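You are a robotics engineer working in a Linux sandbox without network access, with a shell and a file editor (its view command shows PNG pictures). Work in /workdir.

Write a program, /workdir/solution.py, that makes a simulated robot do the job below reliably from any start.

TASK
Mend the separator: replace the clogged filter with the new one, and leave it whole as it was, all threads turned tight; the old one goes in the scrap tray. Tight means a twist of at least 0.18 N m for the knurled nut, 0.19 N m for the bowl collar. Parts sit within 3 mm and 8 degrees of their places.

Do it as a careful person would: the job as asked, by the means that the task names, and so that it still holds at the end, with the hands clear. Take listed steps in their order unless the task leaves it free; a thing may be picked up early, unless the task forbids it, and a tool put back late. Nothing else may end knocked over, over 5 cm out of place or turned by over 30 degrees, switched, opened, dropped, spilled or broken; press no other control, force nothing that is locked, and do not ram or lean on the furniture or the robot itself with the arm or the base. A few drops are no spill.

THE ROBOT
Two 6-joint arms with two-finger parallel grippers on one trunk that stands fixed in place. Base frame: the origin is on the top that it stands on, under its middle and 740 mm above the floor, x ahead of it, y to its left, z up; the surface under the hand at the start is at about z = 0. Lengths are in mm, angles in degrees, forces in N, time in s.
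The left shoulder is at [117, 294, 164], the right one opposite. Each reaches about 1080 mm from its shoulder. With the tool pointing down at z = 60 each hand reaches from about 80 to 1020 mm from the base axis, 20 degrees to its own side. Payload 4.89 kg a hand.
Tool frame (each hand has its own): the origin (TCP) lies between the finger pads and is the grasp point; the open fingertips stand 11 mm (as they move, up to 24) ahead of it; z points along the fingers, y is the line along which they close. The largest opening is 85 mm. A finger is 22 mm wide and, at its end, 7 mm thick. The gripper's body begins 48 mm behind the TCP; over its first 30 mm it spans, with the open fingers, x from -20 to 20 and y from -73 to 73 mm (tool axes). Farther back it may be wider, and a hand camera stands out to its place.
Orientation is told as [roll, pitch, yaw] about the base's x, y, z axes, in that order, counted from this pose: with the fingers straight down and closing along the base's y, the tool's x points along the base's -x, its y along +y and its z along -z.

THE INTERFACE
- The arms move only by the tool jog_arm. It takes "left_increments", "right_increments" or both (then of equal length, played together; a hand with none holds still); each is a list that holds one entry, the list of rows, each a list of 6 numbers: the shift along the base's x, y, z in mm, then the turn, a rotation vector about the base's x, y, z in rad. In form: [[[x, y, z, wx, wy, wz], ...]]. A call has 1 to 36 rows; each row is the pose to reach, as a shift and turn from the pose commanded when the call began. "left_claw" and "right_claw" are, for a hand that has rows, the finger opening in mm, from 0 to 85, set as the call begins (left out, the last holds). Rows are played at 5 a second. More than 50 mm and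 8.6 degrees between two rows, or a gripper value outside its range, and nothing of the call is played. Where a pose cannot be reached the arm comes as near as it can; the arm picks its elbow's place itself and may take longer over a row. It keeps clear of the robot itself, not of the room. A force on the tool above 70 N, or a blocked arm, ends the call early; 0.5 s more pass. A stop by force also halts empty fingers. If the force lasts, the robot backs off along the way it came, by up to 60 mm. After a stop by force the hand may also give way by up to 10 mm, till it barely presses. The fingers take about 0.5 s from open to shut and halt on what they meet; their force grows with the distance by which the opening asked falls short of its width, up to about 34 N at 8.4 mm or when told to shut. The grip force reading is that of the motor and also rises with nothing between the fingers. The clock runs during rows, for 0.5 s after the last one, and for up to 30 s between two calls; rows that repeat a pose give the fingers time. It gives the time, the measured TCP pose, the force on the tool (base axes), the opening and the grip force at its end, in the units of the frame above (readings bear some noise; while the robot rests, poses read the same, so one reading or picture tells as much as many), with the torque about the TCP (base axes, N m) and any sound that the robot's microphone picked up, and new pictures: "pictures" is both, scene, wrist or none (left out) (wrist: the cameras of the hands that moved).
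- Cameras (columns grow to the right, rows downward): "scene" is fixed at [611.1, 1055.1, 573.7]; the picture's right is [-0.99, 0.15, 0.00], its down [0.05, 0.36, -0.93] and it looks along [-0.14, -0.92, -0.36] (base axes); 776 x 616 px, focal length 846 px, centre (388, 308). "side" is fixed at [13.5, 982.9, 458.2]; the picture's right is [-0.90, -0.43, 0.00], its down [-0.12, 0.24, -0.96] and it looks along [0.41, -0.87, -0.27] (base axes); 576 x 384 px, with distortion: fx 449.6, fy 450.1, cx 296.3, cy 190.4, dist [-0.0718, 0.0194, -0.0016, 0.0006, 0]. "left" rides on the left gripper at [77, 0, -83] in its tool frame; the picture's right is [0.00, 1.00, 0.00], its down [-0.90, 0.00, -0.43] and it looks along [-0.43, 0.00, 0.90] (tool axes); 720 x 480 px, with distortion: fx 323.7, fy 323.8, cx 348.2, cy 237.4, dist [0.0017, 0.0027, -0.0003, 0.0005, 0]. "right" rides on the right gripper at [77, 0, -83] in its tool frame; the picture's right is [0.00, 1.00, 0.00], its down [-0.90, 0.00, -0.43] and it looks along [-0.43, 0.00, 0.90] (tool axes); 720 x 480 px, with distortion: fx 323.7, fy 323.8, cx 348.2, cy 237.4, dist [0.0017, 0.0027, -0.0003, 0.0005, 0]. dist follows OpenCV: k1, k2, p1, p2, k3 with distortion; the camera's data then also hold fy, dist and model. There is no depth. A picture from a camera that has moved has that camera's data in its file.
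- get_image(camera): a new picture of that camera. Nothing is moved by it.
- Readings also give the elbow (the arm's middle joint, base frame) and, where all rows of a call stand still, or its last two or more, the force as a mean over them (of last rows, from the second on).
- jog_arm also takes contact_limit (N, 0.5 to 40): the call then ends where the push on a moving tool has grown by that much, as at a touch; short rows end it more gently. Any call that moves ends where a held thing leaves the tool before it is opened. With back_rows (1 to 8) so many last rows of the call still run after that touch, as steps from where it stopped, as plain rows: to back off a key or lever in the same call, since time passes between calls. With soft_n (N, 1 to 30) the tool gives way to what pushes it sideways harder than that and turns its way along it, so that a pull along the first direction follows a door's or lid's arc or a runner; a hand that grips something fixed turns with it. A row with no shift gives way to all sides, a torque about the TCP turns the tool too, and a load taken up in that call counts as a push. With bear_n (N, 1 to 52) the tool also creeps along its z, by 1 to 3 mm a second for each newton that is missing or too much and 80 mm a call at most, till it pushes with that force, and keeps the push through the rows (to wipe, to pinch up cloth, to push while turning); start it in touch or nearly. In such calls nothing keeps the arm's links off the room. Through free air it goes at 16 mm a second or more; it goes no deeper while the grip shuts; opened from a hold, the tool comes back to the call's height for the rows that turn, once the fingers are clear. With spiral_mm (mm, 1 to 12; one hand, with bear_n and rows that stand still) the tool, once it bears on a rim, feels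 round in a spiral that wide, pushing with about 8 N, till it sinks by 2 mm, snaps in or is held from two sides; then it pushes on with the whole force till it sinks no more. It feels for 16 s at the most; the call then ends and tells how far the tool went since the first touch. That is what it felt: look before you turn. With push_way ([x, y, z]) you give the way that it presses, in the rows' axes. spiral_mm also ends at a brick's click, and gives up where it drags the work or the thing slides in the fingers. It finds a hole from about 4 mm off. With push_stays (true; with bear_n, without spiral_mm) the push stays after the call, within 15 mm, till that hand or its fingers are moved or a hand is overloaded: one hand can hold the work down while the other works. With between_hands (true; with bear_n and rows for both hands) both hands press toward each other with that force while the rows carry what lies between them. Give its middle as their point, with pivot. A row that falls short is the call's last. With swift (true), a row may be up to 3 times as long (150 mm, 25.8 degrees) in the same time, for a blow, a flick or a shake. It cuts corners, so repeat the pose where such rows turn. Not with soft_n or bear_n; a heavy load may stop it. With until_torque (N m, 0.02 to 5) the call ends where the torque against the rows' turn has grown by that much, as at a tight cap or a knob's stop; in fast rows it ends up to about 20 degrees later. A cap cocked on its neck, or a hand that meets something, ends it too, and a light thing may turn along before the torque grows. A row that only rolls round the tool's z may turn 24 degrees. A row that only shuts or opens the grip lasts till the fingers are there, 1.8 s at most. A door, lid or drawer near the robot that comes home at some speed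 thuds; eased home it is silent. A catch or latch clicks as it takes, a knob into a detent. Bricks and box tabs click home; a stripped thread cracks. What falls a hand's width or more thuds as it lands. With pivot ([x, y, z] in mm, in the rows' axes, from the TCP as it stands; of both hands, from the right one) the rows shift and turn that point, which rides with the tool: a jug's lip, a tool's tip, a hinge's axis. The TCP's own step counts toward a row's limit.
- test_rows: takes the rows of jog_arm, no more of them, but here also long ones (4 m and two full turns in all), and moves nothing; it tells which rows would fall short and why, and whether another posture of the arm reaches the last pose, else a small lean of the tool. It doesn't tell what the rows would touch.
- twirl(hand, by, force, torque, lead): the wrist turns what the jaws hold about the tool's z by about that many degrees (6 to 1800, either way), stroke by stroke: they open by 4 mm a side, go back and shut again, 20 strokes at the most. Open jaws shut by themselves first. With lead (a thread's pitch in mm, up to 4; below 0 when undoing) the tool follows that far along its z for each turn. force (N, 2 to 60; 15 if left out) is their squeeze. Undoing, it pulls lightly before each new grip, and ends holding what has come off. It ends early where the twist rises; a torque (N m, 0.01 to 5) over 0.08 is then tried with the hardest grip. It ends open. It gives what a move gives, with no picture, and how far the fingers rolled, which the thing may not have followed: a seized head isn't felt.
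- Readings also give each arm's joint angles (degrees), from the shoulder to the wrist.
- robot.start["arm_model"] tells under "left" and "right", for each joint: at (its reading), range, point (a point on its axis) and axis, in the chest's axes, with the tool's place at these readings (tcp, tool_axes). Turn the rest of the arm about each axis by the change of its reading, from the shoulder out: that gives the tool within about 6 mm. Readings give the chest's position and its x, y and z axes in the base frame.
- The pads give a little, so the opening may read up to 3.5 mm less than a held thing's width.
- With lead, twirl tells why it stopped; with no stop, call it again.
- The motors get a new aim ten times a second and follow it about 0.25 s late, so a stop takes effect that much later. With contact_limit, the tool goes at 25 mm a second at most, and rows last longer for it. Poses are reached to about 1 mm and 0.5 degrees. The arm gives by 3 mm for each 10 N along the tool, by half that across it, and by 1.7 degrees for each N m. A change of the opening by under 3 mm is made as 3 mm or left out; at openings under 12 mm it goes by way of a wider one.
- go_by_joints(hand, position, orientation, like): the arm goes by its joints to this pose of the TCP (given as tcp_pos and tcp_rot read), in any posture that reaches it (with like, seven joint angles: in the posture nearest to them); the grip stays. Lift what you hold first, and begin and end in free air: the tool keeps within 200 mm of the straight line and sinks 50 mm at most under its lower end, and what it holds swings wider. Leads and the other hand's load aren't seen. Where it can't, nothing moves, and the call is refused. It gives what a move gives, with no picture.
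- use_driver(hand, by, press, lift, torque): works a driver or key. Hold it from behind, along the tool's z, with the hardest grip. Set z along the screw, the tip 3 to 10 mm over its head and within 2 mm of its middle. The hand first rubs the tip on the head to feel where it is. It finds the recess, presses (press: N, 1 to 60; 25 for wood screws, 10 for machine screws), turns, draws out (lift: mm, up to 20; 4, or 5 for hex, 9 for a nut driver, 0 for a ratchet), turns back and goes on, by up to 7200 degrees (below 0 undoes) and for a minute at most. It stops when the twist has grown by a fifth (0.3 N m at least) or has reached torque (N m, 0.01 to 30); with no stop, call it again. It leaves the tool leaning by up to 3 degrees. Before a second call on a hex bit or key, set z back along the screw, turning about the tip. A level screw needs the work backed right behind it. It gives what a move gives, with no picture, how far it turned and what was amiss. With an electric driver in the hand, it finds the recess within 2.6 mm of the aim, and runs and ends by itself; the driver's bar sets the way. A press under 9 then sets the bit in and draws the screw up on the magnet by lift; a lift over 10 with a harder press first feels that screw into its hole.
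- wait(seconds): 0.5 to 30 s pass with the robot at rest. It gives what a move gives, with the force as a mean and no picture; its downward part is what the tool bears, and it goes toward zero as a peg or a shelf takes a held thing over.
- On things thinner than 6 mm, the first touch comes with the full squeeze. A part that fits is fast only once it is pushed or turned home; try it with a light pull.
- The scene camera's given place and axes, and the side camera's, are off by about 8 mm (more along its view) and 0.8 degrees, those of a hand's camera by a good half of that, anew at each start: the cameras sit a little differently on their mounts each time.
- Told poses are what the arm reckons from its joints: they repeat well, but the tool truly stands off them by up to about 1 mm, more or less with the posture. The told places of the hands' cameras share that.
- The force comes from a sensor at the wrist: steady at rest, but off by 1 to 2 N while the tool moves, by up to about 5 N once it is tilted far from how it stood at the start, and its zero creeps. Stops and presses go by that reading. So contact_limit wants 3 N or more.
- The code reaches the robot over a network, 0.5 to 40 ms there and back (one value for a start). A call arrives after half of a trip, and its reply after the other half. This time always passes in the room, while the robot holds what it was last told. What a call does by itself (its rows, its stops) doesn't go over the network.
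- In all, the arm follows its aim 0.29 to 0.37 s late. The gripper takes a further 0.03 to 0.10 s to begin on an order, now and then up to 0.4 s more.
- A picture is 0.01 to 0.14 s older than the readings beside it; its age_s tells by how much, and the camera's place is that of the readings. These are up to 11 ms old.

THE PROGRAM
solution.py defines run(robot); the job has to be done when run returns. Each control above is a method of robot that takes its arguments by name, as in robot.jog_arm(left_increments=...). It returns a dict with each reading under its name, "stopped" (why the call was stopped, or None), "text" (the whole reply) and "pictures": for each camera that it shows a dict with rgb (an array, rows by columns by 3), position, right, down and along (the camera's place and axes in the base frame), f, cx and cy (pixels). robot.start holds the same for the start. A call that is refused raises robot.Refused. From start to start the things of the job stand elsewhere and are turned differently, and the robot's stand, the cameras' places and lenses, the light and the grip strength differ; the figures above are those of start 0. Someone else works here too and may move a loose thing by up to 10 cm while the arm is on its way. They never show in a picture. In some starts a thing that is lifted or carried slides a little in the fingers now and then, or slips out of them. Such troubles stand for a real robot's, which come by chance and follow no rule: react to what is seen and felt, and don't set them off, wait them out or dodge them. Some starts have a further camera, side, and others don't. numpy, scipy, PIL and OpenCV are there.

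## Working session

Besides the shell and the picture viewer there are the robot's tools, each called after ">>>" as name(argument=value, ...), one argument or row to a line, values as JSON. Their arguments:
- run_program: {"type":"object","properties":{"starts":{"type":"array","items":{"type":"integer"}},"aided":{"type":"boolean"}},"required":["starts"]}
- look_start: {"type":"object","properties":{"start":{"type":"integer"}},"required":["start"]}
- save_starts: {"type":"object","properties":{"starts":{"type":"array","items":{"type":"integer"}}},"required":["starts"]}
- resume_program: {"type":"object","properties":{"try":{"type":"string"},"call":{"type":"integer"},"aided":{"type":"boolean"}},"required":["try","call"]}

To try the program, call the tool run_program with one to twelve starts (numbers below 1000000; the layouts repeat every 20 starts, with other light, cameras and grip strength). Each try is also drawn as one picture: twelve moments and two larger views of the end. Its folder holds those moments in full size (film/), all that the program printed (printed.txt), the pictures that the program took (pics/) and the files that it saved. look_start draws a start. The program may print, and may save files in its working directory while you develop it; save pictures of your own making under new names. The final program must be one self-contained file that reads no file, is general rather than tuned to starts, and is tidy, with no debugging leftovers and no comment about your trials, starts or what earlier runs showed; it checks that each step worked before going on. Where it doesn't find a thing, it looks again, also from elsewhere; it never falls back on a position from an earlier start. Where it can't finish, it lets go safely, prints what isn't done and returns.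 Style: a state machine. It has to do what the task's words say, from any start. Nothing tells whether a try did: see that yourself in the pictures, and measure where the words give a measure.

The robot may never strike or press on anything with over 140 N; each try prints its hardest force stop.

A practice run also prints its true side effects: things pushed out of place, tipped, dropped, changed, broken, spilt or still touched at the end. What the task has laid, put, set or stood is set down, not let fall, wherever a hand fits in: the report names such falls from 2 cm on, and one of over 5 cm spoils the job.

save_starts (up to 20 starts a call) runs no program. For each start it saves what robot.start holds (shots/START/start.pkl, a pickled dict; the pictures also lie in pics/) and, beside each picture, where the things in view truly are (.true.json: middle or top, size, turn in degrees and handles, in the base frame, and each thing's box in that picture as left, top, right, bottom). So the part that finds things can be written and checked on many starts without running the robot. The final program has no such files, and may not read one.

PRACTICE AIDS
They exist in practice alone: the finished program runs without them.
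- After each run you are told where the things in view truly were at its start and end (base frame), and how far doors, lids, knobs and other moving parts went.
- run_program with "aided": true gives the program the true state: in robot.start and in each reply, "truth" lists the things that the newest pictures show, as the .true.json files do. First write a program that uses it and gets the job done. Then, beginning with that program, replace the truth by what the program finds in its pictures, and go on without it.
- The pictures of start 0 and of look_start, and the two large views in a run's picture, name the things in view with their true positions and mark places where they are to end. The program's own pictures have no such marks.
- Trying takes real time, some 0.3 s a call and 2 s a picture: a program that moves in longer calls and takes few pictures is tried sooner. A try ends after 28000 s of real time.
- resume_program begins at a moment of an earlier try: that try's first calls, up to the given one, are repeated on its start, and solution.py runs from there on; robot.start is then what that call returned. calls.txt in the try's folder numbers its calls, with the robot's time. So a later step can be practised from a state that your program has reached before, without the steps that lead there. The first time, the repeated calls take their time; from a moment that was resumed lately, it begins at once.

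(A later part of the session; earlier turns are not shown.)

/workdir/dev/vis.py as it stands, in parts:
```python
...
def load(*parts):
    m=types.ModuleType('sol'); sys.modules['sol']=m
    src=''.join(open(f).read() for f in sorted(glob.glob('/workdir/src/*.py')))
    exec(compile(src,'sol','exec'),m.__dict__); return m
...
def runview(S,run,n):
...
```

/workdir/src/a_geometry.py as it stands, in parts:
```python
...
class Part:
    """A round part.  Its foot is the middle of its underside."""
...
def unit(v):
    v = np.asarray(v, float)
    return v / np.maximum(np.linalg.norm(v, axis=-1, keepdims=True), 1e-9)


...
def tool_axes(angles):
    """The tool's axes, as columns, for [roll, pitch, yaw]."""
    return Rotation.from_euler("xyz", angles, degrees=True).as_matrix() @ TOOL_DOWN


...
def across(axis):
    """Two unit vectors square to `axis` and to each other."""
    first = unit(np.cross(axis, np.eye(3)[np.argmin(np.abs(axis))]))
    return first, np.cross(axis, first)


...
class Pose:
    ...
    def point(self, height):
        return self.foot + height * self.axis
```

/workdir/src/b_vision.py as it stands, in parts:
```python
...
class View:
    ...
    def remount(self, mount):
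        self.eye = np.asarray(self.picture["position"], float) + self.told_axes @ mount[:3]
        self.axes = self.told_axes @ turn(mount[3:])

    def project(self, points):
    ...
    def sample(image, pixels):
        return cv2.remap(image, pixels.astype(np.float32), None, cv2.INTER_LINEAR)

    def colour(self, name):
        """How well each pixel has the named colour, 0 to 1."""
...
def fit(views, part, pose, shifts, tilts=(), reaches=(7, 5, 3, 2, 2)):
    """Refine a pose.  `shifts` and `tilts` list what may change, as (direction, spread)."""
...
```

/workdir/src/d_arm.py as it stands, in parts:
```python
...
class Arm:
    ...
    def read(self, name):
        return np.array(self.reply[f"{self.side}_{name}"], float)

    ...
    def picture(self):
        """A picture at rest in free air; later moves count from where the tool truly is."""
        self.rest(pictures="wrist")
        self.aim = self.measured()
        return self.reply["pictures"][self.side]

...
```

View /workdir/v.png

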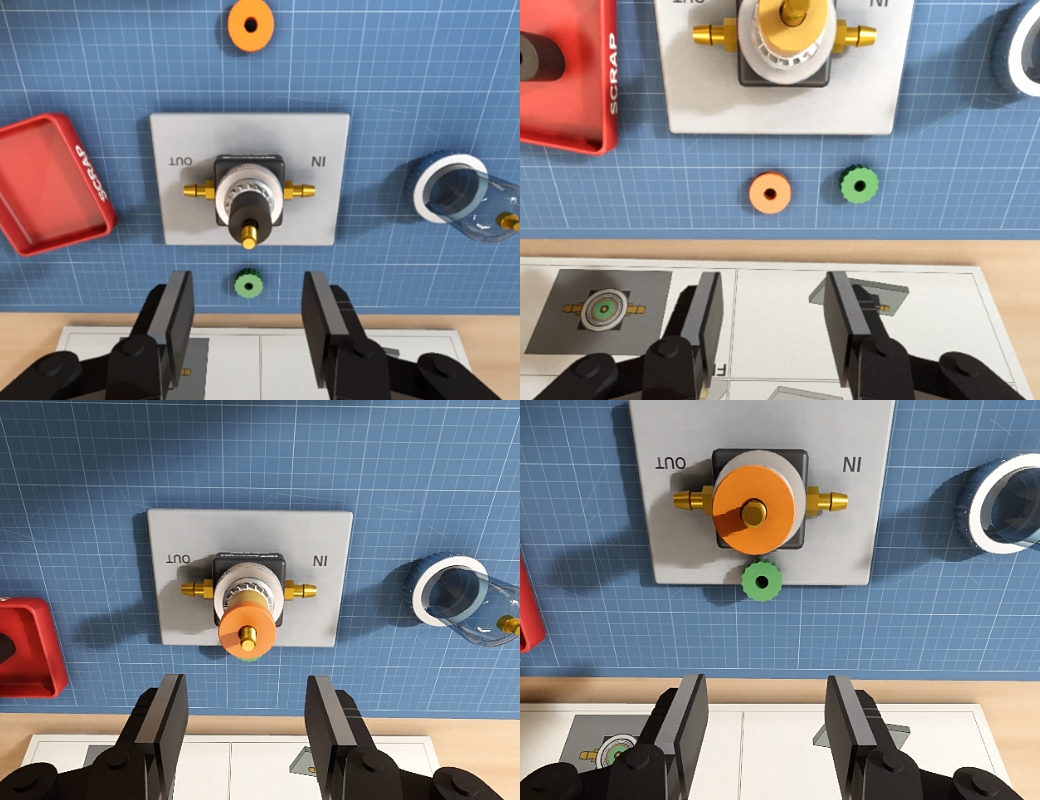

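```bash
cd /workdir/dev && grep -h -m1 "T new filter" ../runs/016_start{1,2,3,4,5,6,7,8,9,10,11,12}/log.txt | sed -E 's/.*\(\[([^]]*)\].*/\1/' | tr -d ' ' | tr '\n' ' '; echo; cat > mkdata.py <<'EOF'
# gather (view, part, pose) samples from logs: close looks, in-hand looks and looks at the stem
from vis import *
import re,sys
S=load(); P={p.name:p for p in (S.OLD,S.NEW,S.BAFFLE,S.NUT,S.BOWL)}
out=[]
num=lambda s:np.array([float(x) for x in s.split()])
for run in sorted(glob.glob('/workdir/runs/016_*')):
    r=run.split('/')[-1]; held=None; stack=['clogged filter','baffle disc','knurled nut','bowl']; state=None;nom=None
    for l in open(run+'/log.txt'):
        n=int(l.split()[0].split('/')[1])
        if '==' in l: state=l.split()[2]
        m=re.search(r'close_on \((.*?) P\(\[(.*?)\] t(\S+) .*True w\S+ P\(\[(.*?)\]',l)
        if m:
            held=m[1]; nom=num(m[4]); f=num(m[2])
            if f[2]<30 and float(m[3])==0: out.append((r,n,held,'close',f)); out.append((r,n-1,held,'far',f)); out.append((r,n-2,held,'far2',f))
            elif f[2]>60 and held!='knurled nut': out.append((r,n,held,'stem',f))
        m=re.search(r'check_grip.* P\(\[(.*?)\]',l)
        if m and np.linalg.norm(num(m[1])-nom)<3.6: out.append((r,n,held,'hand',nom))
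pickle.dump(out,open('/workdir/data/samples.pkl','wb')); print(len(out))
import collections
st=collections.defaultdict(list)
for r,n,name,kind,f in out:
    if name=='bowl': continue
    v=runview(S,r,n); p=P[name]
    pose=S.Pose(v.tcp+v.tool_axes@f,-v.tool_axes[:,2]) if kind=='hand' else S.Pose(f,S.UP)
    a=np.linspace(0,6.28,24)[:,None]; ring=np.c_[np.cos(a),np.sin(a),0*a]
    px=v.project(pose.point(p.height)+9*ring); h=v.sample(v.hsv,px[None])[0]
    st[name,'top'].append(np.median(h,0))
    near=S.unit((v.eye-pose.foot)*[1,1,0]); px=v.project(pose.point(np.linspace(.3,.7,5)[:,None]*p.height)+p.radius*near); st[name,'side'].append(np.median(v.sample(v.hsv,px[None])[0],0))
np.set_printoptions(precision=2,suppress=True,linewidth=170)
for k,a in st.items():
    print(k,len(a),*[c+str(np.percentile(np.array(a)[:,i],[0,5,50,95,100])) for i,c in enumerate('HSV')])
for s in range(1,13):
    v=runview(S,f'016_start{s}',1); print(s,np.median(v.hsv[v.colour('blue')>.9],0),np.percentile(v.hsv[v.colour('blue')>.5][:,1],2).round(2),np.percentile(v.hsv[:250][(np.abs(v.hsv[:250,:,0]-30)<12)][:,1],[50,95]),end=' | ')
EOF
python3 mkdata.py
```

```text
240.0,-83.0,22.0 281.0,-63.0,22.0 236.0,-40.0,18.0 207.0,8.0,22.0 297.0,-14.0,22.0 330.0,-136.0,22.0 192.0,33.0,22.0 252.0,-84.0,22.0 285.0,-128.0,22.0 235.0,-36.0,17.0 262.0,-165.0,22.0 267.0,-151.0,22.0 
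310
('knurled nut', 'top') 68 H[ 66.89  75.73 112.9  127.08 131.74] S[0.23 0.24 0.37 0.65 0.7 ] V[0.16 0.22 0.5  0.74 0.82]
('knurled nut', 'side') 68 H[100.58 109.13 129.27 154.78 173.7 ] S[0.48 0.49 0.59 0.72 0.75] V[0.05 0.12 0.27 0.48 0.6 ]
('baffle disc', 'top') 89 H[16.5  17.66 21.23 27.56 29.22] S[0.49 0.52 0.59 0.78 0.88] V[0.51 0.56 0.76 0.97 0.98]
('baffle disc', 'side') 89 H[ 12.15  14.29  20.56  25.88 220.7 ] S[0.36 0.74 0.85 0.95 0.95] V[0.23 0.3  0.59 0.81 0.84]
('clogged filter', 'top') 27 H[21.67 22.15 26.57 29.94 30.81] S[0.23 0.25 0.31 0.36 0.39] V[0.11 0.13 0.2  0.3  0.34]
('clogged filter', 'side') 27 H[  3.41   4.07  20.11  28.8  328.59] S[0.1  0.11 0.28 0.77 0.8 ] V[0.03 0.05 0.14 0.23 0.44]
('new filter', 'top') 49 H[31.22 32.08 35.   39.13 41.55] S[0.53 0.62 0.69 0.73 0.74] V[0.43 0.44 0.63 0.8  0.87]
('new filter', 'side') 49 H[27.99 28.93 30.82 38.35 38.86] S[0.63 0.66 0.77 0.88 0.89] V[0.16 0.19 0.41 0.69 0.76]
1 [212.59   0.39   0.51] 0.23 [0.37 0.49] | 2 [213.12   0.41   0.58] 0.23 [0.34 0.45] | 3 [212.85   0.39   0.53] 0.21 [0.39 0.5 ] | 4 [211.43   0.36   0.58] 0.21 [0.34 0.46] | 5 [211.86   0.38   0.68] 0.21 [0.33 0.49] | 6 [212.32   0.36   0.55] 0.19 [0.38 0.53] | 7 [212.48   0.41   0.47] 0.25 [0.36 0.5 ] | 8 [212.69   0.4    0.64] 0.2 [0.35 0.46] | 9 [212.67   0.41   0.61] 0.22 [0.32 0.45] | 10 [211.93   0.37   0.75] 0.2 [0.36 0.43] | 11 [211.58   0.36   0.66] 0.2 [0.3  0.47] | 12 [211.98   0.39   0.61] 0.21 [0.32 0.5 ] | 
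```

```bash
cd /workdir/dev && cat > t_dims3.py <<'EOF'
from vis import *
import sys
from scipy.optimize import least_squares
S=load(); np.set_printoptions(precision=2,suppress=True,linewidth=170)
A=pickle.load(open('/workdir/data/samples.pkl','rb'))
def get(r,n):
    import re
    v=runview(S,r,n); m=np.array(eval(re.findall(r'mount (\[.*?\])',open(f'/workdir/runs/{r}/log.txt').read())[-1]))
    m[:3]-=0.5*np.array([0,-.43,.903]); v.remount(m); v.hsv=None; v.rgb=np.empty((480,720,0)); v.picture={k:x for k,x in v.picture.items() if k!='rgb'}; return v
def bias(P,H,G):
    b=[];c=[]
    for v,f in H:
        T=v.tool_axes; z=S.fit([v],P,S.Pose(v.tcp+T@f,-T[:,2]),[(T[:,0],3.),(T[:,1],.5),(T[:,2],3.)],[(T[:,1],6.)],reaches=(4,3,2,2))
        d=T.T@(z.point(P.height)-v.tcp)-(f-[0,0,P.height]); b.append([d[0],d[2],(T.T@z.axis)[0]*57.3,z.support])
    for V,f in G:
        z=S.fit(V,P,S.Pose(f,S.UP),S.ANY_WAY,[(w,12.) for w in S.across(S.UP)],reaches=(4,3,2,2)); c.append([z.foot[2]-8,z.tilt,z.support])
    return np.array(b),np.array(c)
for name,P0 in (('baffle disc',S.BAFFLE),('knurled nut',S.NUT),('new filter',S.NEW)):
    H=[(get(r,n),f) for r,n,nm,k,f in A if nm==name and k=='hand'][::2][:22]
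    G=[([get(r,n),get(r,n-1)],f) for r,n,nm,k,f in A if nm==name and k=='far'][:9]
    (r0,l0,h0),=P0.tiers
    print(name,len(H),len(G))
    for dr,dl,dh,do in [(0,0,0,0),(-.2,0,0,0),(0,-.7,0,0),(0,0,-.4,0),(0,0,0,.2),(-.2,-.7,0,0),(-.2,-.7,-.3,0),(-.2,-.7,0,.2),(-.3,-1,0,0)]:
        P=S.Part('x','x',((r0+dr,l0+dl,h0+dh),),0,P0.hole+do); b,c=bias(P,H,G)
        print('  ',(dr,dl,dh,do),'hand',b.mean(0),b.std(0)[:3],'board',c.mean(0),c.std(0)[:1])
EOF
python3 t_dims3.py
```

```text
baffle disc 22 9
   (0, 0, 0, 0) hand [-0.86  1.23  1.17  0.84] [0.6  0.92 0.93] board [0.04 6.42 0.84] [0.59]
   (-0.2, 0, 0, 0) hand [-0.01  0.1   1.3   0.86] [0.6  0.94 0.91] board [0.34 6.56 0.82] [0.61]
   (0, -0.7, 0, 0) hand [-1.43  1.91  1.6   0.88] [0.6  0.94 1.13] board [0.08 6.77 0.84] [0.58]
   (0, 0, -0.4, 0) hand [-0.63  0.55  1.    0.82] [0.6  0.91 0.89] board [0.38 6.39 0.84] [0.59]
   (0, 0, 0, 0.2) hand [-0.87  1.18  0.86  0.86] [0.6  0.92 0.94] board [0.02 7.85 0.81] [0.6]
   (-0.2, -0.7, 0, 0) hand [-0.58  0.77  1.74  0.89] [0.6  0.96 1.13] board [0.49 6.78 0.81] [0.61]
   (-0.2, -0.7, -0.3, 0) hand [-0.34  0.19  1.57  0.88] [0.6  0.96 1.04] board [0.72 6.69 0.82] [0.62]
   (-0.2, -0.7, 0, 0.2) hand [-0.59  0.72  1.5   0.91] [0.6  0.97 1.12] board [0.5  8.09 0.79] [0.58]
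   (-0.3, -1, 0, 0) hand [-0.38  0.47  2.04  0.9 ] [0.6  0.98 1.21] board [0.66 6.81 0.79] [0.61]
knurled nut 21 9
   (0, 0, 0, 0) hand [-0.42  0.41 -0.02  0.86] [0.53 1.01 0.42] board [0.09 4.07 0.87] [0.52]
   (-0.2, 0, 0, 0) hand [ 0.38 -0.58  0.22  0.86] [0.51 1.   0.47] board [0.47 5.53 0.85] [0.63]
   (0, -0.7, 0, 0) hand [-1.04  1.17  0.76  0.87] [0.55 0.99 0.42] board [0.14 4.64 0.87] [0.49]
   (0, 0, -0.4, 0) hand [-0.09 -0.39 -0.42  0.85] [0.52 1.01 0.42] board [0.45 3.78 0.88] [0.51]
   (0, 0, 0, 0.2) hand [-0.62  0.73 -0.17  0.85] [0.49 0.96 0.66] board [0.05 4.14 0.84] [0.5]
   (-0.2, -0.7, 0, 0) hand [-0.18  0.1   0.95  0.87] [0.55 0.97 0.48] board [0.54 5.73 0.85] [0.58]
   (-0.2, -0.7, -0.3, 0) hand [ 0.04 -0.47  0.65  0.87] [0.53 0.98 0.46] board [0.8  5.59 0.86] [0.59]
   (-0.2, -0.7, 0, 0.2) hand [-0.32  0.31  0.86  0.85] [0.52 0.96 0.72] board [0.54 5.79 0.82] [0.59]
   (-0.3, -1, 0, 0) hand [ 0.   -0.14  1.39  0.87] [0.54 0.94 0.51] board [0.78 6.55 0.85] [0.65]
new filter 11 9
   (0, 0, 0, 0) hand [-0.47  0.4  -0.55  0.78] [0.69 0.99 0.72] board [-0.2   0.55  0.97] [0.41]
   (-0.2, 0, 0, 0) hand [ 0.39 -0.63 -0.36  0.79] [0.7  1.03 0.62] board [-0.07  0.59  0.96] [0.46]
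   (0, -0.7, 0, 0) hand [-0.85  0.84 -0.03  0.78] [0.7  0.99 0.67] board [-0.1   0.66  0.97] [0.43]
   (0, 0, -0.4, 0) hand [-0.26 -0.24 -0.87  0.77] [0.68 0.99 0.74] board [0.15 0.49 0.97] [0.4]
   (0, 0, 0, 0.2) hand [-0.69  0.56 -0.93  0.8 ] [0.7  1.   0.67] board [-0.23  0.57  0.95] [0.4]
   (-0.2, -0.7, 0, 0) hand [ 0.02 -0.19  0.18  0.8 ] [0.71 1.02 0.6 ] board [0.04 0.61 0.96] [0.49]
   (-0.2, -0.7, -0.3, 0) hand [ 0.19 -0.68 -0.03  0.8 ] [0.74 1.05 0.62] board [0.29 0.6  0.96] [0.47]
   (-0.2, -0.7, 0, 0.2) hand [-0.26  0.01 -0.29  0.8 ] [0.7  1.02 0.55] board [0.03 0.67 0.95] [0.49]
   (-0.3, -1, 0, 0) hand [ 0.33 -0.56  0.51  0.8 ] [0.68 1.01 0.56] board [0.17 0.63 0.93] [0.55]
```

```bash
cd /workdir && wc -l src/*.py dev/*.py && cat mk.sh && cat src/a_geometry.py src/b_vision.py
```

```text
  110 src/a_geometry.py
  289 src/b_vision.py
   89 src/c_places.py
  170 src/d_arm.py
  348 src/e_bench.py
  227 src/f_job.py
   20 dev/col.py
   78 dev/debug.py
   29 dev/kin.py
   59 dev/lib0.py
   34 dev/mkdata.py
   14 dev/mont.py
   10 dev/t1.py
   12 dev/t2.py
    9 dev/t3.py
   15 dev/t_cal.py
   31 dev/t_dims.py
   47 dev/t_dims2.py
   25 dev/t_dims3.py
   25 dev/t_sur.py
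   33 dev/vis.py
 1674 total
#!/bin/sh
# mk.sh [debug]
cat /workdir/src/*.py > /workdir/solution.py
[ -n "$1" ] && cat /workdir/dev/debug.py >> /workdir/solution.py
python3 -m py_compile /workdir/solution.py && wc -l /workdir/solution.py
"""Replace the clogged filter of an airbrush water separator.

The right hand does the work and sees with its own camera; the left one is parked.
The job is a state machine (see Job.STATES): undo the collar, lift off the bowl with the
collar, take off the nut, the baffle disc and the old filter, and build it up again in
the leaflet's order with the new filter.  Lengths are in mm, angles in degrees.
"""
from dataclasses import dataclass

import cv2
import numpy as np
from scipy.spatial.transform import Rotation

UP = np.array([0.0, 0.0, 1.0])
TOOL_DOWN = np.diag([-1.0, 1.0, -1.0])

# Heights above the table.
BOARD_Z = 8.0
TRAY_FLOOR_Z = 12.0
PLATE_Z = 18.0
TRAY_RIM_Z = 30.0
STEM_TOP = 127.0


@dataclass(frozen=True)
class Part:
    """A round part.  Its foot is the middle of its underside."""
    name: str
    colour: str
    tiers: tuple            # cylinders (radius, from, to), measured up from the foot
    seat: float = 0.0       # height of the foot in the whole separator
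    hole: float = 0.0       # radius of the bore
    grip: float = 0.0       # height of the TCP over the foot when it is held
    width: float = 0.0      # width between the pads when it is held

    @property
    def height(self):
        return max(t[2] for t in self.tiers)

    @property
    def radius(self):
        return max(t[0] for t in self.tiers)

    @property
    def middle(self):
        """Height of the middle of what the camera sees of it."""
        return (self.tiers[0][1] + self.height) / 2


OLD = Part("clogged filter", "black", ((12.9, 1.0, 28.0),), 76.0, 4.3, 31.0, 26.0)
NEW = Part("new filter", "bronze", ((12.9, 1.0, 28.0),), 76.0, 4.3, 31.0, 26.0)
BAFFLE = Part("baffle disc", "orange", ((15.4, 1.0, 9.0),), 104.0, 4.4, 25.0, 31.0)
NUT = Part("knurled nut", "green", ((13.2, 0.7, 12.3),), 113.0, 4.2, 25.0, 26.6)
# Of the clear bowl the camera sees the brass drain, and the collar that hangs on its flange.
BOWL = Part("bowl", "brass", ((4.9, 78.5, 84.0), (2.9, 84.0, 91.0)), 62.0, 0.0, 56.0, 42.0)
HUNG_BOWL = Part("bowl", "brass", ((28.2, -10.0, 8.5), *BOWL.tiers), hole=21.8)
STEM = Part("stem", "brass", ((3.8, 119.0, 125.4), (3.05, 125.4, STEM_TOP)))


def unit(v):
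    v = np.asarray(v, float)
    return v / np.maximum(np.linalg.norm(v, axis=-1, keepdims=True), 1e-9)


def turn(rotvec):
    return Rotation.from_rotvec(rotvec).as_matrix()


def tool_axes(angles):
    """The tool's axes, as columns, for [roll, pitch, yaw]."""
    return Rotation.from_euler("xyz", angles, degrees=True).as_matrix() @ TOOL_DOWN


def upright(xy, z, yaw=0.0):
    """A tool pose with the fingers straight down."""
    return np.array([xy[0], xy[1], z, 0.0, 0.0, yaw])


def heading(yaw):
    return np.array([np.cos(np.radians(yaw)), np.sin(np.radians(yaw))])


def at(xy, z):
    return np.array([xy[0], xy[1], z], float)


def apart(a, b):
    return float(np.hypot(a[0] - b[0], a[1] - b[1]))


def across(axis):
    """Two unit vectors square to `axis` and to each other."""
    first = unit(np.cross(axis, np.eye(3)[np.argmin(np.abs(axis))]))
    return first, np.cross(axis, first)


@dataclass
class Pose:
    foot: np.ndarray
    axis: np.ndarray
    support: float = 0.0    # share of the outline that edges in the pictures bear out

    @property
    def tilt(self):
        return float(np.degrees(np.arccos(np.clip(self.axis[2], -1, 1))))

    def point(self, height):
        return self.foot + height * self.axis


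# ---------------------------------------------------------------------------- vision

BOARD_TINT = np.array([0.60, 0.785, 1.0])
# Hue from, hue to, least saturation.
COLOURS = {
    "blue": (185.0, 240.0, 0.16),
    "red": (-25.0, 13.0, 0.45),
    "orange": (11.0, 32.0, 0.54),
    "bronze": (31.0, 52.0, 0.52),
    "brass": (28.0, 65.0, 0.28),
    "green": (70.0, 170.0, 0.18),
}


def ramp(x, width):
    return np.clip(0.5 + x / width, 0.0, 1.0)


class View:
    """A picture of the hand camera, with the camera's mount and colour cast corrected."""

    def __init__(self, picture, mount=None, gains=(1.0, 1.0, 1.0)):
        self.picture = picture
        left, _, right = np.linalg.svd(np.array([picture[k] for k in ("right", "down", "along")]).T)
        self.told_axes = left @ right
        self.matrix = np.array([[picture["f"], 0, picture["cx"]],
                                [0, picture.get("fy", picture["f"]), picture["cy"]], [0, 0, 1]], float)
        self.dist = np.array(picture.get("dist", np.zeros(5)), float)
        self.remount(np.zeros(6) if mount is None else mount)
        rgb = picture["rgb"].astype(np.float32) * (np.float32(gains) / 255)
        self.rgb = np.clip(cv2.GaussianBlur(rgb, (0, 0), 0.7), 0, 1)
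        self.hsv = cv2.cvtColor(self.rgb, cv2.COLOR_RGB2HSV)
        self.lab = cv2.cvtColor(self.rgb, cv2.COLOR_RGB2Lab) * np.float32([0.7, 1.0, 1.0])
        self.maps = {}

    def remount(self, mount):
        self.eye = np.asarray(self.picture["position"], float) + self.told_axes @ mount[:3]
        self.axes = self.told_axes @ turn(mount[3:])

    def project(self, points):
        q = (np.asarray(points, float) - self.eye) @ self.axes
        depth = np.maximum(q[..., 2], 1.0)
        x, y = np.clip(q[..., 0] / depth, -3, 3), np.clip(q[..., 1] / depth, -3, 3)
        k1, k2, p1, p2, k3 = self.dist
        r2 = x * x + y * y
        radial = 1 + r2 * (k1 + r2 * (k2 + r2 * k3))
        u = x * radial + 2 * p1 * x * y + p2 * (r2 + 2 * x * x)
        v = y * radial + 2 * p2 * x * y + p1 * (r2 + 2 * y * y)
        return np.stack([u, v], -1) * np.diag(self.matrix)[:2] + self.matrix[:2, 2]

    def rays(self, pixels):
        flat = cv2.undistortPoints(np.reshape(pixels, (-1, 1, 2)).astype(float), self.matrix, self.dist)
        return np.c_[flat[:, 0], np.ones(len(flat))] @ self.axes.T

    def on_level(self, pixels, z):
        rays = self.rays(pixels)
        return self.eye + rays * ((z - self.eye[2]) / np.minimum(rays[:, 2:], -1e-3))

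    def sees(self, pixels, margin=3):
        rows, cols = self.rgb.shape[:2]
        u, v = pixels[..., 0], pixels[..., 1]
        return (u > margin) & (u < cols - 1 - margin) & (v > margin) & (v < rows - 1 - margin)

    @staticmethod
    def sample(image, pixels):
        return cv2.remap(image, pixels.astype(np.float32), None, cv2.INTER_LINEAR)

    def colour(self, name):
        """How well each pixel has the named colour, 0 to 1."""
        if name not in self.maps:
            hue, sat, val = cv2.split(self.hsv)
            if name == "black":
                score = ramp(0.22 - val, 0.06) * (1 - self.colour("blue")) * (1 - self.colour("red"))
            else:
                low, high, least = COLOURS[name]
                off = np.abs((hue - (low + high) / 2 + 180) % 360 - 180)
                score = ramp((high - low) / 2 - off, 4.0) * ramp(sat - least, 0.08) * ramp(val - 0.07, 0.04)
                if name == "brass":
                    score = np.maximum(score, ramp(val - 0.92, 0.04) * ramp(sat - 0.1, 0.06) * (off < 25))
            self.maps[name] = score.astype(np.float32)
        return self.maps[name]


def white_balance(view):
    """Channel gains that give the work board its known tint."""
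    board = view.rgb[view.colour("blue") > 0.9]
    if len(board) < 3000:
        return np.ones(3)
    lit = board[board[:, 2] >= np.median(board[:, 2])]
    gains = BOARD_TINT / np.median(lit / lit[:, 2:], axis=0)
    green = np.clip(gains[1] / np.sqrt(gains[0] * gains[2]), 0.92, 1.08)
    warm = np.clip(np.sqrt(gains[0] / gains[2]), 0.94, 1.06) ** 0.5
    return np.array([warm, green, 1 / warm])


def outline(part, pose, eye):
    """Points and tangents on the edges of a part that can be seen from `eye`."""
    axis, sight = pose.axis, eye - pose.foot
    level = sight @ axis
    reach = np.linalg.norm(sight - level * axis)
    near = unit(sight - level * axis) if reach > 1e-6 else across(axis)[0]
    side = np.cross(axis, near)
    points, tangents = [], []

    def arc(radius, height, half):
        count = max(3, int(half / np.pi * (14 + 2.2 * radius)))
        angle = ((np.arange(count) + 0.5) / count * 2 - 1)[:, None] * half
        points.append(pose.point(height) + radius * (np.cos(angle) * near + np.sin(angle) * side))
        tangents.append(np.cos(angle) * side - np.sin(angle) * near)

    for radius, low, high in part.tiers:
        half = np.arccos(min(1.0, radius / max(reach, 1e-6)))
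        for height, facing in ((high, level > high), (low, level < low)):
            if facing:
                arc(radius, height, np.pi)
                if 0 < part.hole < radius and abs(level - height) > 0.4 * reach:
                    arc(part.hole, height, np.pi)
            elif half > 0.3 and part is not STEM:
                arc(radius, height, half)
        if half > 0.3:
            heights = np.linspace(low, high, int((high - low) / 2.5) + 3)[1:-1, None]
            for sign in (1, -1):
                points.append(pose.point(heights) + radius * (np.cos(half) * near + sign * np.sin(half) * side))
                tangents.append(np.tile(axis, (len(heights), 1)))
    points, tangents = np.vstack(points), np.vstack(tangents)
    if len(part.tiers) > 1:
        way = points[:, None] + unit(eye - points)[:, None] * np.arange(0.5, 30, 0.7)[:, None] - pose.foot
        height = way @ axis
        radial = np.linalg.norm(way - height[..., None] * axis, axis=-1)
        hidden = np.any([(radial < r - 0.1) & (height > a) & (height < b) for r, a, b in part.tiers], (0, 2))
        points, tangents = points[~hidden], tangents[~hidden]
    return points, tangents


def find_edges(view, points, tangents, reach):
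    """For each model point the strongest colour edge across it, within `reach` pixels."""
    pixels = view.project(points)
    along = unit(view.project(points + 0.2 * tangents) - pixels)
    normals = np.c_[-along[:, 1], along[:, 0]]
    steps = np.arange(-reach - 1.0, reach + 1.01, 0.5)
    line = pixels[:, None] + steps[None, :, None] * normals[:, None]
    profile = sum(view.sample(view.lab, line + k * along[:, None]) for k in (-0.8, 0.0, 0.8)) / 3
    slope = np.linalg.norm(profile[:, 2:] - profile[:, :-2], axis=-1)
    steps = steps[1:-1]
    peak = (slope[:, 1:-1] >= slope[:, :-2]) & (slope[:, 1:-1] >= slope[:, 2:])
    merit = peak * slope[:, 1:-1] * np.exp(-0.5 * (steps[1:-1] / (0.8 * reach)) ** 2)
    best, rows = merit.argmax(1) + 1, np.arange(len(points))
    before, top, after = (slope[rows, best + k] for k in (-1, 0, 1))
    shift = steps[best] + 0.25 * (before - after) / np.minimum(before - 2 * top + after, -1e-6)
    weight = np.clip((top - 1.0) / 4.0, 0, 1) * (merit.max(1) > 0) * view.sees(pixels, reach + 2)
    return pixels + np.clip(shift, -reach, reach)[:, None] * normals, normals, weight


def adjust(state, sigmas, place, part, views, reaches):
    """Robust least squares of `state` on edges.  `place(state)` gives the part's pose and may
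    remount the views; `sigmas` are the spreads of the prior about the first state."""
    first, state = np.array(state, float), np.array(state, float)
    sigmas = np.array(sigmas, float)
    for reach in reaches:
        pose = place(state)
        frame = np.array([*across(pose.axis), pose.axis])
        matches = []
        for view in views:
            points, tangents = outline(part, pose, view.eye)
            matches.append((points - pose.foot, *find_edges(view, points, tangents, reach)))

        def misses(s):
            moved = place(s)
            spin = turn(np.cross(frame[2], moved.axis))
            return np.concatenate([((v.project(moved.foot + m[0] @ spin.T) - m[1]) * m[2]).sum(1)
                                   for v, m in zip(views, matches)])

        strength = np.concatenate([m[3] for m in matches])
        miss = misses(state)
        nudges = np.diag(np.minimum(sigmas, 1.0) * 1e-2)
        slopes = np.array([(misses(state + n) - miss) / n.sum() for n in nudges]).T
        step = np.zeros(len(state))
        for scale in (0.6 * reach, 0.35 * reach, 0.25 * reach, 0.25 * reach):
            weight = strength / (1 + ((miss + slopes @ step) / scale) ** 2)
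            step = np.linalg.solve(slopes.T @ (slopes * weight[:, None]) + np.diag(sigmas ** -2),
                                   -slopes.T @ (miss * weight) - (state - first) * sigmas ** -2)
        state = state + step
    borne = np.minimum(2 * strength, 1) * (np.abs(misses(state)) < 1.2)
    shares = [float(b.mean()) for b in np.split(borne, np.cumsum([len(m[0]) for m in matches])[:-1])]
    return state, shares


def fit(views, part, pose, shifts, tilts=(), reaches=(7, 5, 3, 2, 2)):
    """Refine a pose.  `shifts` and `tilts` list what may change, as (direction, spread)."""
    ways = np.array([way for way, _ in (*shifts, *tilts)], float)
    n = len(shifts)

    def place(state):
        axis = turn(np.radians(state[n:] @ ways[n:])) @ pose.axis
        return Pose(pose.point(part.middle) + state[:n] @ ways[:n] - part.middle * axis, axis)

    sigmas = [spread for _, spread in (*shifts, *tilts)]
    state, shares = adjust(np.zeros(len(ways)), sigmas, place, part, views, reaches)
    result = place(state)
    result.support = min(shares)
    return result


LEVEL = (((1, 0, 0), 5.0), ((0, 1, 0), 5.0))
ANY_WAY = (*LEVEL, ((0, 0, 1), 5.0))


def silhouette(view, part, pose):
    """Pixels inside the picture of a part, and pixels just round it."""
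    first, second = across(pose.axis)
    angle = np.linspace(0, 2 * np.pi, 24, endpoint=False)[:, None]
    ring = np.cos(angle) * first + np.sin(angle) * second
    hulls = [view.project(np.vstack([pose.point(low) + r * ring, pose.point(high) + r * ring]))
             for r, low, high in part.tiers]
    corner = np.floor(np.vstack(hulls).min(0)) - 8
    size = np.minimum(np.ceil(np.vstack(hulls).max(0) - corner).astype(int) + 8, 600)
    body = np.zeros(size[::-1], np.uint8)
    for hull in hulls:
        cv2.fillConvexPoly(body, cv2.convexHull(np.int32(np.round((hull - corner) * 8))), 1, shift=3)
    rim = cv2.dilate(body, cv2.getStructuringElement(cv2.MORPH_ELLIPSE, (9, 9))) - body
    return (np.argwhere(body)[:, ::-1] + corner).astype(int), (np.argwhere(rim)[:, ::-1] + corner).astype(int)


def match(view, members, reach):
    """The shift in pixels, up to `reach`, at which (part, pose) pairs fit their colours best."""
    total = 0
    for part, pose in members:
        inside, rim = silhouette(view, part, pose)
        low, high = rim.min(0), rim.max(0) + 1
        kernel = np.zeros((high - low)[::-1], np.float32)
        kernel[tuple((inside - low).T[::-1])] = 1 / len(inside)
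        kernel[tuple((rim - low).T[::-1])] = -0.7 / len(rim)
        cols, rows = np.meshgrid(*(np.arange(a - reach, b + reach) for a, b in zip(low, high)))
        window = view.sample(view.colour(part.colour), np.dstack([cols, rows]))
        total = total + cv2.matchTemplate(window, kernel, cv2.TM_CCORR) / len(members)
    _, score, _, where = cv2.minMaxLoc(total)
    return np.array(where, float) - reach, score


def slide(view, pose, height, shift):
    """The pose moved level so that its point at `height` moves by `shift` in the picture."""
    point = pose.point(height)
    return Pose(pose.foot + view.on_level(view.project(point) + shift, point[2])[0] - point, pose.axis)


def sight(view, part, pose, reach, beside=()):
    """A part within `reach` pixels of a pose, at that pose's height and lean, or None.
    `beside` lists (part, pose) pairs that stand with it."""
    pose = slide(view, pose, part.middle, match(view, [(part, pose), *beside], reach)[0])
    if beside:
        pose = slide(view, pose, part.middle, match(view, [(part, pose)], 6)[0])
    tries = [fit([view], part, slide(view, pose, part.middle, start), LEVEL, reaches=(3, 2, 2))
             for start in ((0, 0), (0, 4), (0, -4), (4, 0), (-4, 0))]
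    best = max(tries, key=lambda p: p.support + 0.5 * likeness(view, part, p))
    return best if best.support > 0.45 and likeness(view, part, best) > 0.3 else None


def likeness(view, part, pose):
    return match(view, [(part, pose)], 0)[1]


MOUNT_SPREAD = np.array([4.0, 4.0, 4.0, 0.008, 0.008, 0.008])


def calibrate(views, sightings):
    """The camera's true seat on the hand and the separator's axis, from views of the drain."""
    pixels = [v.project(s.point(BOWL.middle)) for v, s in zip(views, sightings)]
    sigmas = np.r_[50.0, 50.0, MOUNT_SPREAD]

    def place(state):
        for view in views:
            view.remount(state[2:])
        return Pose(at(state, BOWL.seat), UP)

    def misses(state):
        point = place(state).point(BOWL.middle)
        return np.concatenate([v.project(point) - p for v, p in zip(views, pixels)])

    first = np.r_[np.mean([s.foot[:2] for s in sightings], axis=0), np.zeros(6)]
    state = first.copy()
    for scale in (10.0, 3.0, 1.5, 1.0, 1.0):
        miss = misses(state)
        slopes = np.array([(misses(state + n) - miss) / n.sum() for n in np.diag(sigmas * 1e-3)]).T
        weight = 1 / (1 + (miss / scale) ** 2) / 0.3 ** 2
        state = state + np.linalg.solve(slopes.T @ (slopes * weight[:, None]) + np.diag(sigmas ** -2),
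                                        -slopes.T @ (miss * weight) - (state - first) * sigmas ** -2)
    return state[2:], state[:2], np.linalg.norm(misses(state).reshape(-1, 2), axis=1)
```

```bash
cd /workdir && cat src/c_places.py src/d_arm.py
```

```text
# A plan of the table: a grid of points that pictures are sampled on.
CELL = 2.0
PLAN = np.dstack(np.meshgrid(np.arange(-40, 700, CELL), np.arange(-440, 560, CELL), indexing="ij"))


def plan_of(view, colour, z):
    """A colour map of the picture, laid out on the level `z`."""
    return view.sample(view.colour(colour), view.project(np.dstack([PLAN, np.full(PLAN.shape[:2], z)])))


@dataclass
class Box:
    """Something oblong on the table."""
    centre: np.ndarray
    yaw: float
    size: tuple
    top: float

    def depth(self, xy):
        """How far points lie inside its edge."""
        offset = np.asarray(xy)[..., :2] - self.centre
        return np.minimum(self.size[0] / 2 - np.abs(offset @ heading(self.yaw)),
                          self.size[1] / 2 - np.abs(offset @ heading(self.yaw + 90)))


def find_box(inside, around, size, top, least):
    """The oblong of `size` that is fullest of the plan `inside` and ringed by `around`, or None."""
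    half = int((np.hypot(*size) / 2 + 12) / CELL)
    grid = np.dstack(np.mgrid[-half:half + 1, -half:half + 1]) * CELL

    def best_at(yaw):
        depth = Box(np.zeros(2), yaw, size, top).depth(grid)
        body, ring = ramp(depth, CELL), ramp(-depth, CELL) * ramp(depth + 10, CELL)
        score = sum(cv2.filter2D(plan, -1, np.float32(kernel / kernel.sum()), borderType=cv2.BORDER_CONSTANT)
                    for plan, kernel in ((inside, body), (around, ring))) / 2
        cell = np.unravel_index(score.argmax(), score.shape)
        return float(score[cell]), yaw, cell

    _, yaw, _ = max(map(best_at, np.arange(-90.0, 90.0, 10.0)))
    _, yaw, _ = max(map(best_at, yaw + np.arange(-4.0, 5.0, 4.0)))
    score, yaw, cell = max(map(best_at, yaw + np.arange(-2.0, 2.1, 1.0)))
    return Box(PLAN[cell].copy(), yaw, size, top) if score > least else None


def find_board(view):
    blue = plan_of(view, "blue", BOARD_Z)
    return find_box(blue, 1 - blue, (280.0, 580.0), BOARD_Z, 0.72)


def find_plate(view, board):
    blue, red = plan_of(view, "blue", PLATE_Z), plan_of(view, "red", PLATE_Z)
    return find_box(np.float32((1 - blue) * (1 - red) * (board.depth(PLAN) > 0)), blue, (110.0, 150.0), PLATE_Z, 0.75)


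def find_tray(view):
    red = plan_of(view, "red", TRAY_RIM_Z - 2)
    return find_box(red, 1 - red, (100.0, 90.0), TRAY_RIM_Z, 0.75)


def patches(view, part, z, allowed):
    """Places on the level `z` with a lone patch of the part's colour and size, the best first."""
    reach = np.linalg.norm(np.mgrid[-16:17, -16:17], axis=0) * CELL
    disc, ring = reach <= 0.85 * part.radius, (reach > part.radius + 6) & (reach < part.radius + 14)
    score = cv2.filter2D(plan_of(view, part.colour, z), -1, np.float32(disc / disc.sum() - ring / ring.sum()))
    score = cv2.GaussianBlur(score, (0, 0), 1.0) * allowed
    peaks = np.argwhere((score > 0.25) & (score == cv2.dilate(score, np.ones((15, 15), np.uint8))))
    return [PLAN[i, j] for i, j in sorted(peaks, key=lambda cell: -score[tuple(cell)])]


def crossing(eyes, points):
    """The point nearest to the lines from `eyes` through `points`."""
    squares = [np.eye(3) - np.outer(*[unit(point - eye)] * 2) for eye, point in zip(eyes, points)]
    return np.linalg.solve(sum(squares), sum(s @ eye for s, eye in zip(squares, eyes)))


def fit_freely(views, part, point):
    """The pose of a part whose middle or upper face is near a point, however it stands, leans or lies."""

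    def refined(pose):
        return fit(views, part, pose, ANY_WAY, [(way, 12.0) for way in across(pose.axis)])

    axes = [UP] + [turn(np.radians(lean) * at(heading(way), 0)) @ UP
                   for lean, ways in ((25, range(0, 360, 60)), (90, range(0, 180, 30))) for way in ways]
    tries = [refined(Pose(point - sunk * UP - part.middle * axis, axis))
             for axis in axes for sunk in (0.0, part.height - part.middle)]
    best = refined(max(tries, key=lambda p: p.support + 0.5 * np.mean([likeness(v, part, p) for v in views])))
    return best if best.axis[2] >= 0 else Pose(best.point(part.height), -best.axis, best.support)


# ------------------------------------------------------------------------------- arm

class Trouble(Exception):
    """A step cannot be finished."""


class Dropped(Exception):
    """What the hand held has left it."""


class Arm:
    """One arm.  A pose is [x, y, z, roll, pitch, yaw]; the yaw is not wrapped."""

    def __init__(self, robot, side):
        self.robot, self.side, self.reply = robot, side, robot.start
        self.aim = self.measured(0.0)
        self.holding = False

    def read(self, name):
        return np.array(self.reply[f"{self.side}_{name}"], float)

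    def measured(self, near_yaw=None):
        pose = np.r_[self.read("tcp_pos"), self.read("tcp_rot")]
        near_yaw = self.aim[5] if near_yaw is None else near_yaw
        pose[5] = near_yaw + (pose[5] - near_yaw + 180) % 360 - 180
        return pose

    @property
    def opening(self):
        return float(self.read("grip_width"))

    @property
    def force(self):
        return self.read("mean force" if f"{self.side}_mean force" in self.reply else "ft_force")

    def rows(self, poses):
        back = tool_axes(self.aim[3:]).T
        rows = [[*(p[:3] - self.aim[:3]), *Rotation.from_matrix(tool_axes(p[3:]) @ back).as_rotvec()] for p in poses]
        return {f"{self.side}_increments": [np.array(rows).tolist()]}

    def play(self, poses, claw=None, **options):
        """Go through the poses.  False if the arm was stopped on the way."""
        if claw is not None:
            options[f"{self.side}_claw"] = float(claw)
        for first in range(0, len(poses), 36):
            part = poses[first:first + 36]
            self.reply = self.robot.jog_arm(**self.rows(part), **options)
            stopped, short = bool(self.reply["stopped"]), "out of reach" in self.reply["text"]
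            self.aim = self.measured((self.aim[5] + part[-1][5]) / 2) if stopped or short else part[-1].copy()
            if self.holding and (self.opening < 5 or "left the" in (self.reply["stopped"] or "")):
                raise Dropped()
            if stopped:
                return False
            if short:
                raise Trouble(f"the {self.side} arm cannot reach a pose")
        return True

    def line(self, goals, step=40.0, angle=8.0):
        """Poses on straight lines through the goals."""
        poses, start = [], self.aim
        for goal in goals:
            change = goal - start
            count = int(np.ceil(max(np.linalg.norm(change[:3]) / step, np.abs(change[3:]).sum() / angle, 1e-3)))
            poses += [start + change * (k + 1) / count for k in range(count)] + [goal]
            start = goal
        return poses

    def move(self, *goals, step=40.0, **options):
        if not self.play(self.line(goals, step), **options):
            raise Trouble(f"the {self.side} arm was stopped: {self.reply['stopped']}")

    def feel(self, goal, limit=4.0, step=2.0):
        """Go slowly to a pose.  True if something was touched on the way."""
        return not self.play(self.line([goal], step), contact_limit=limit)

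    def rest(self, **options):
        self.play([self.aim] * 3, **options)

    def shifted(self, shift):
        return self.aim + np.r_[shift, 0.0, 0.0, 0.0]

    def set_fingers(self, opening):
        self.holding = False
        self.rest(claw=opening)

    def can_reach(self, goals):
        poses = self.line(goals, 150.0, 60.0)
        return "every row is in reach" in self.robot.test_rows(**self.rows(poses))["text"]

    def picture(self):
        """A picture at rest in free air; later moves count from where the tool truly is."""
        self.rest(pictures="wrist")
        self.aim = self.measured()
        return self.reply["pictures"][self.side]

    def twist_at(self, pose, hub):
        """Step to a pose and read the torque on the tool about the upright through `hub`, N m."""
        self.play([pose] * 3)
        lever = self.read("tcp_pos") - at(hub, 0)
        return float(self.read("torque")[2] + np.cross(lever, self.force)[2] / 1000)


def hand_spheres(opening):
    """The hand as spheres (x, y, z, radius) in tool axes."""
    half = opening / 2
    sides = [(x, half + 4, z, 4.5) for x in (-7, 7) for z in (19, 8, -4)]
    sides += [(0, half + 13, -18, 13), (0, half + 16, -40, 15), (0, 28 + 0.6 * half, -62, 20)]
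    body = [(0, 0, -95, 40), (0, 0, -140, 46), (0, 0, -190, 50), (77, 0, -83, 26), (52, 0, -112, 20),
            (-44, 0, -112, 27)]
    return np.array(body + [(x, sign * y, z, r) for x, y, z, r in sides for sign in (1, -1)], float)


def clearance(pose, opening, posts):
    """The least gap between the hand and upright posts (x, y, radius, top)."""
    spheres = hand_spheres(opening)
    centres = pose[:3] + spheres[:, :3] @ tool_axes(pose[3:]).T
    beside = np.linalg.norm(centres[:, None, :2] - posts[:, :2], axis=-1) - posts[:, 2]
    above = centres[:, 2:] - posts[:, 3]
    return float((np.hypot(np.maximum(beside, 0), np.maximum(above, 0)) - spheres[:, 3:]).min())


def gripping(part, pose, yaw):
    """The tool pose that grips a part from above, along its axis."""
    x, y, z = turn([0, 0, -np.radians(yaw)]) @ pose.axis
    return np.r_[pose.point(part.grip), np.degrees([-np.arcsin(y), np.arctan2(x, z)]), yaw]


def standing(grip, foot, yaw):
    """The tool pose that stands a part on `foot`; `grip` is the part's pose in tool axes."""
    x, y, z = TOOL_DOWN @ grip.axis
    angles = np.r_[np.degrees([np.arctan2(y, z), -np.arcsin(x)]), yaw]
    return np.r_[foot - tool_axes(angles) @ grip.foot, angles]


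def backed(pose, distance):
    """A tool pose drawn back along the fingers."""
    return pose - np.r_[distance * tool_axes(pose[3:])[:, 2], 0.0, 0.0, 0.0]


def raised(pose, height):
    return pose + np.array([0.0, 0.0, height, 0.0, 0.0, 0.0])


@dataclass(frozen=True)
class Thread:
    """A threaded part and how the hand turns it."""
    name: str
    pitch: float
    travel: float           # degrees from tight to free
    z: float                # height of the grip's middle when it is tight
    ahead: float            # how far that middle lies ahead of the TCP
    tilt: float             # lean of the fingers
    width: float
    sweep: tuple            # yaws between which a stroke turns
    stride: float           # degrees a row
    needed: float           # N m that count as tight
    goal: float             # N m that it is turned to
    watch: float            # N m that end a brisk stroke
    creep: float            # degrees short of its seat from which it is turned step by step

    def pose(self, hub, yaw, undone):
        """The tool pose on the part when it is undone by that many degrees."""
        rise = self.pitch * np.clip(undone, 0, self.travel) / 360
        return backed(np.r_[at(hub, self.z + rise), 0.0, -self.tilt, yaw], self.ahead)


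COLLAR_THREAD = Thread("bowl collar", 2.0, 1120.0, 66.5, 10.0, 46.0, 57.0, (0.0, 120.0), 8.0, 0.19, 0.45, 0.55, 150.0)
NUT_THREAD = Thread("knurled nut", 1.25, 2140.0, 137.0, 0.0, 0.0, 26.4, (-90.0, 180.0), 15.0, 0.18, 0.29, 0.1, -9e3)
```

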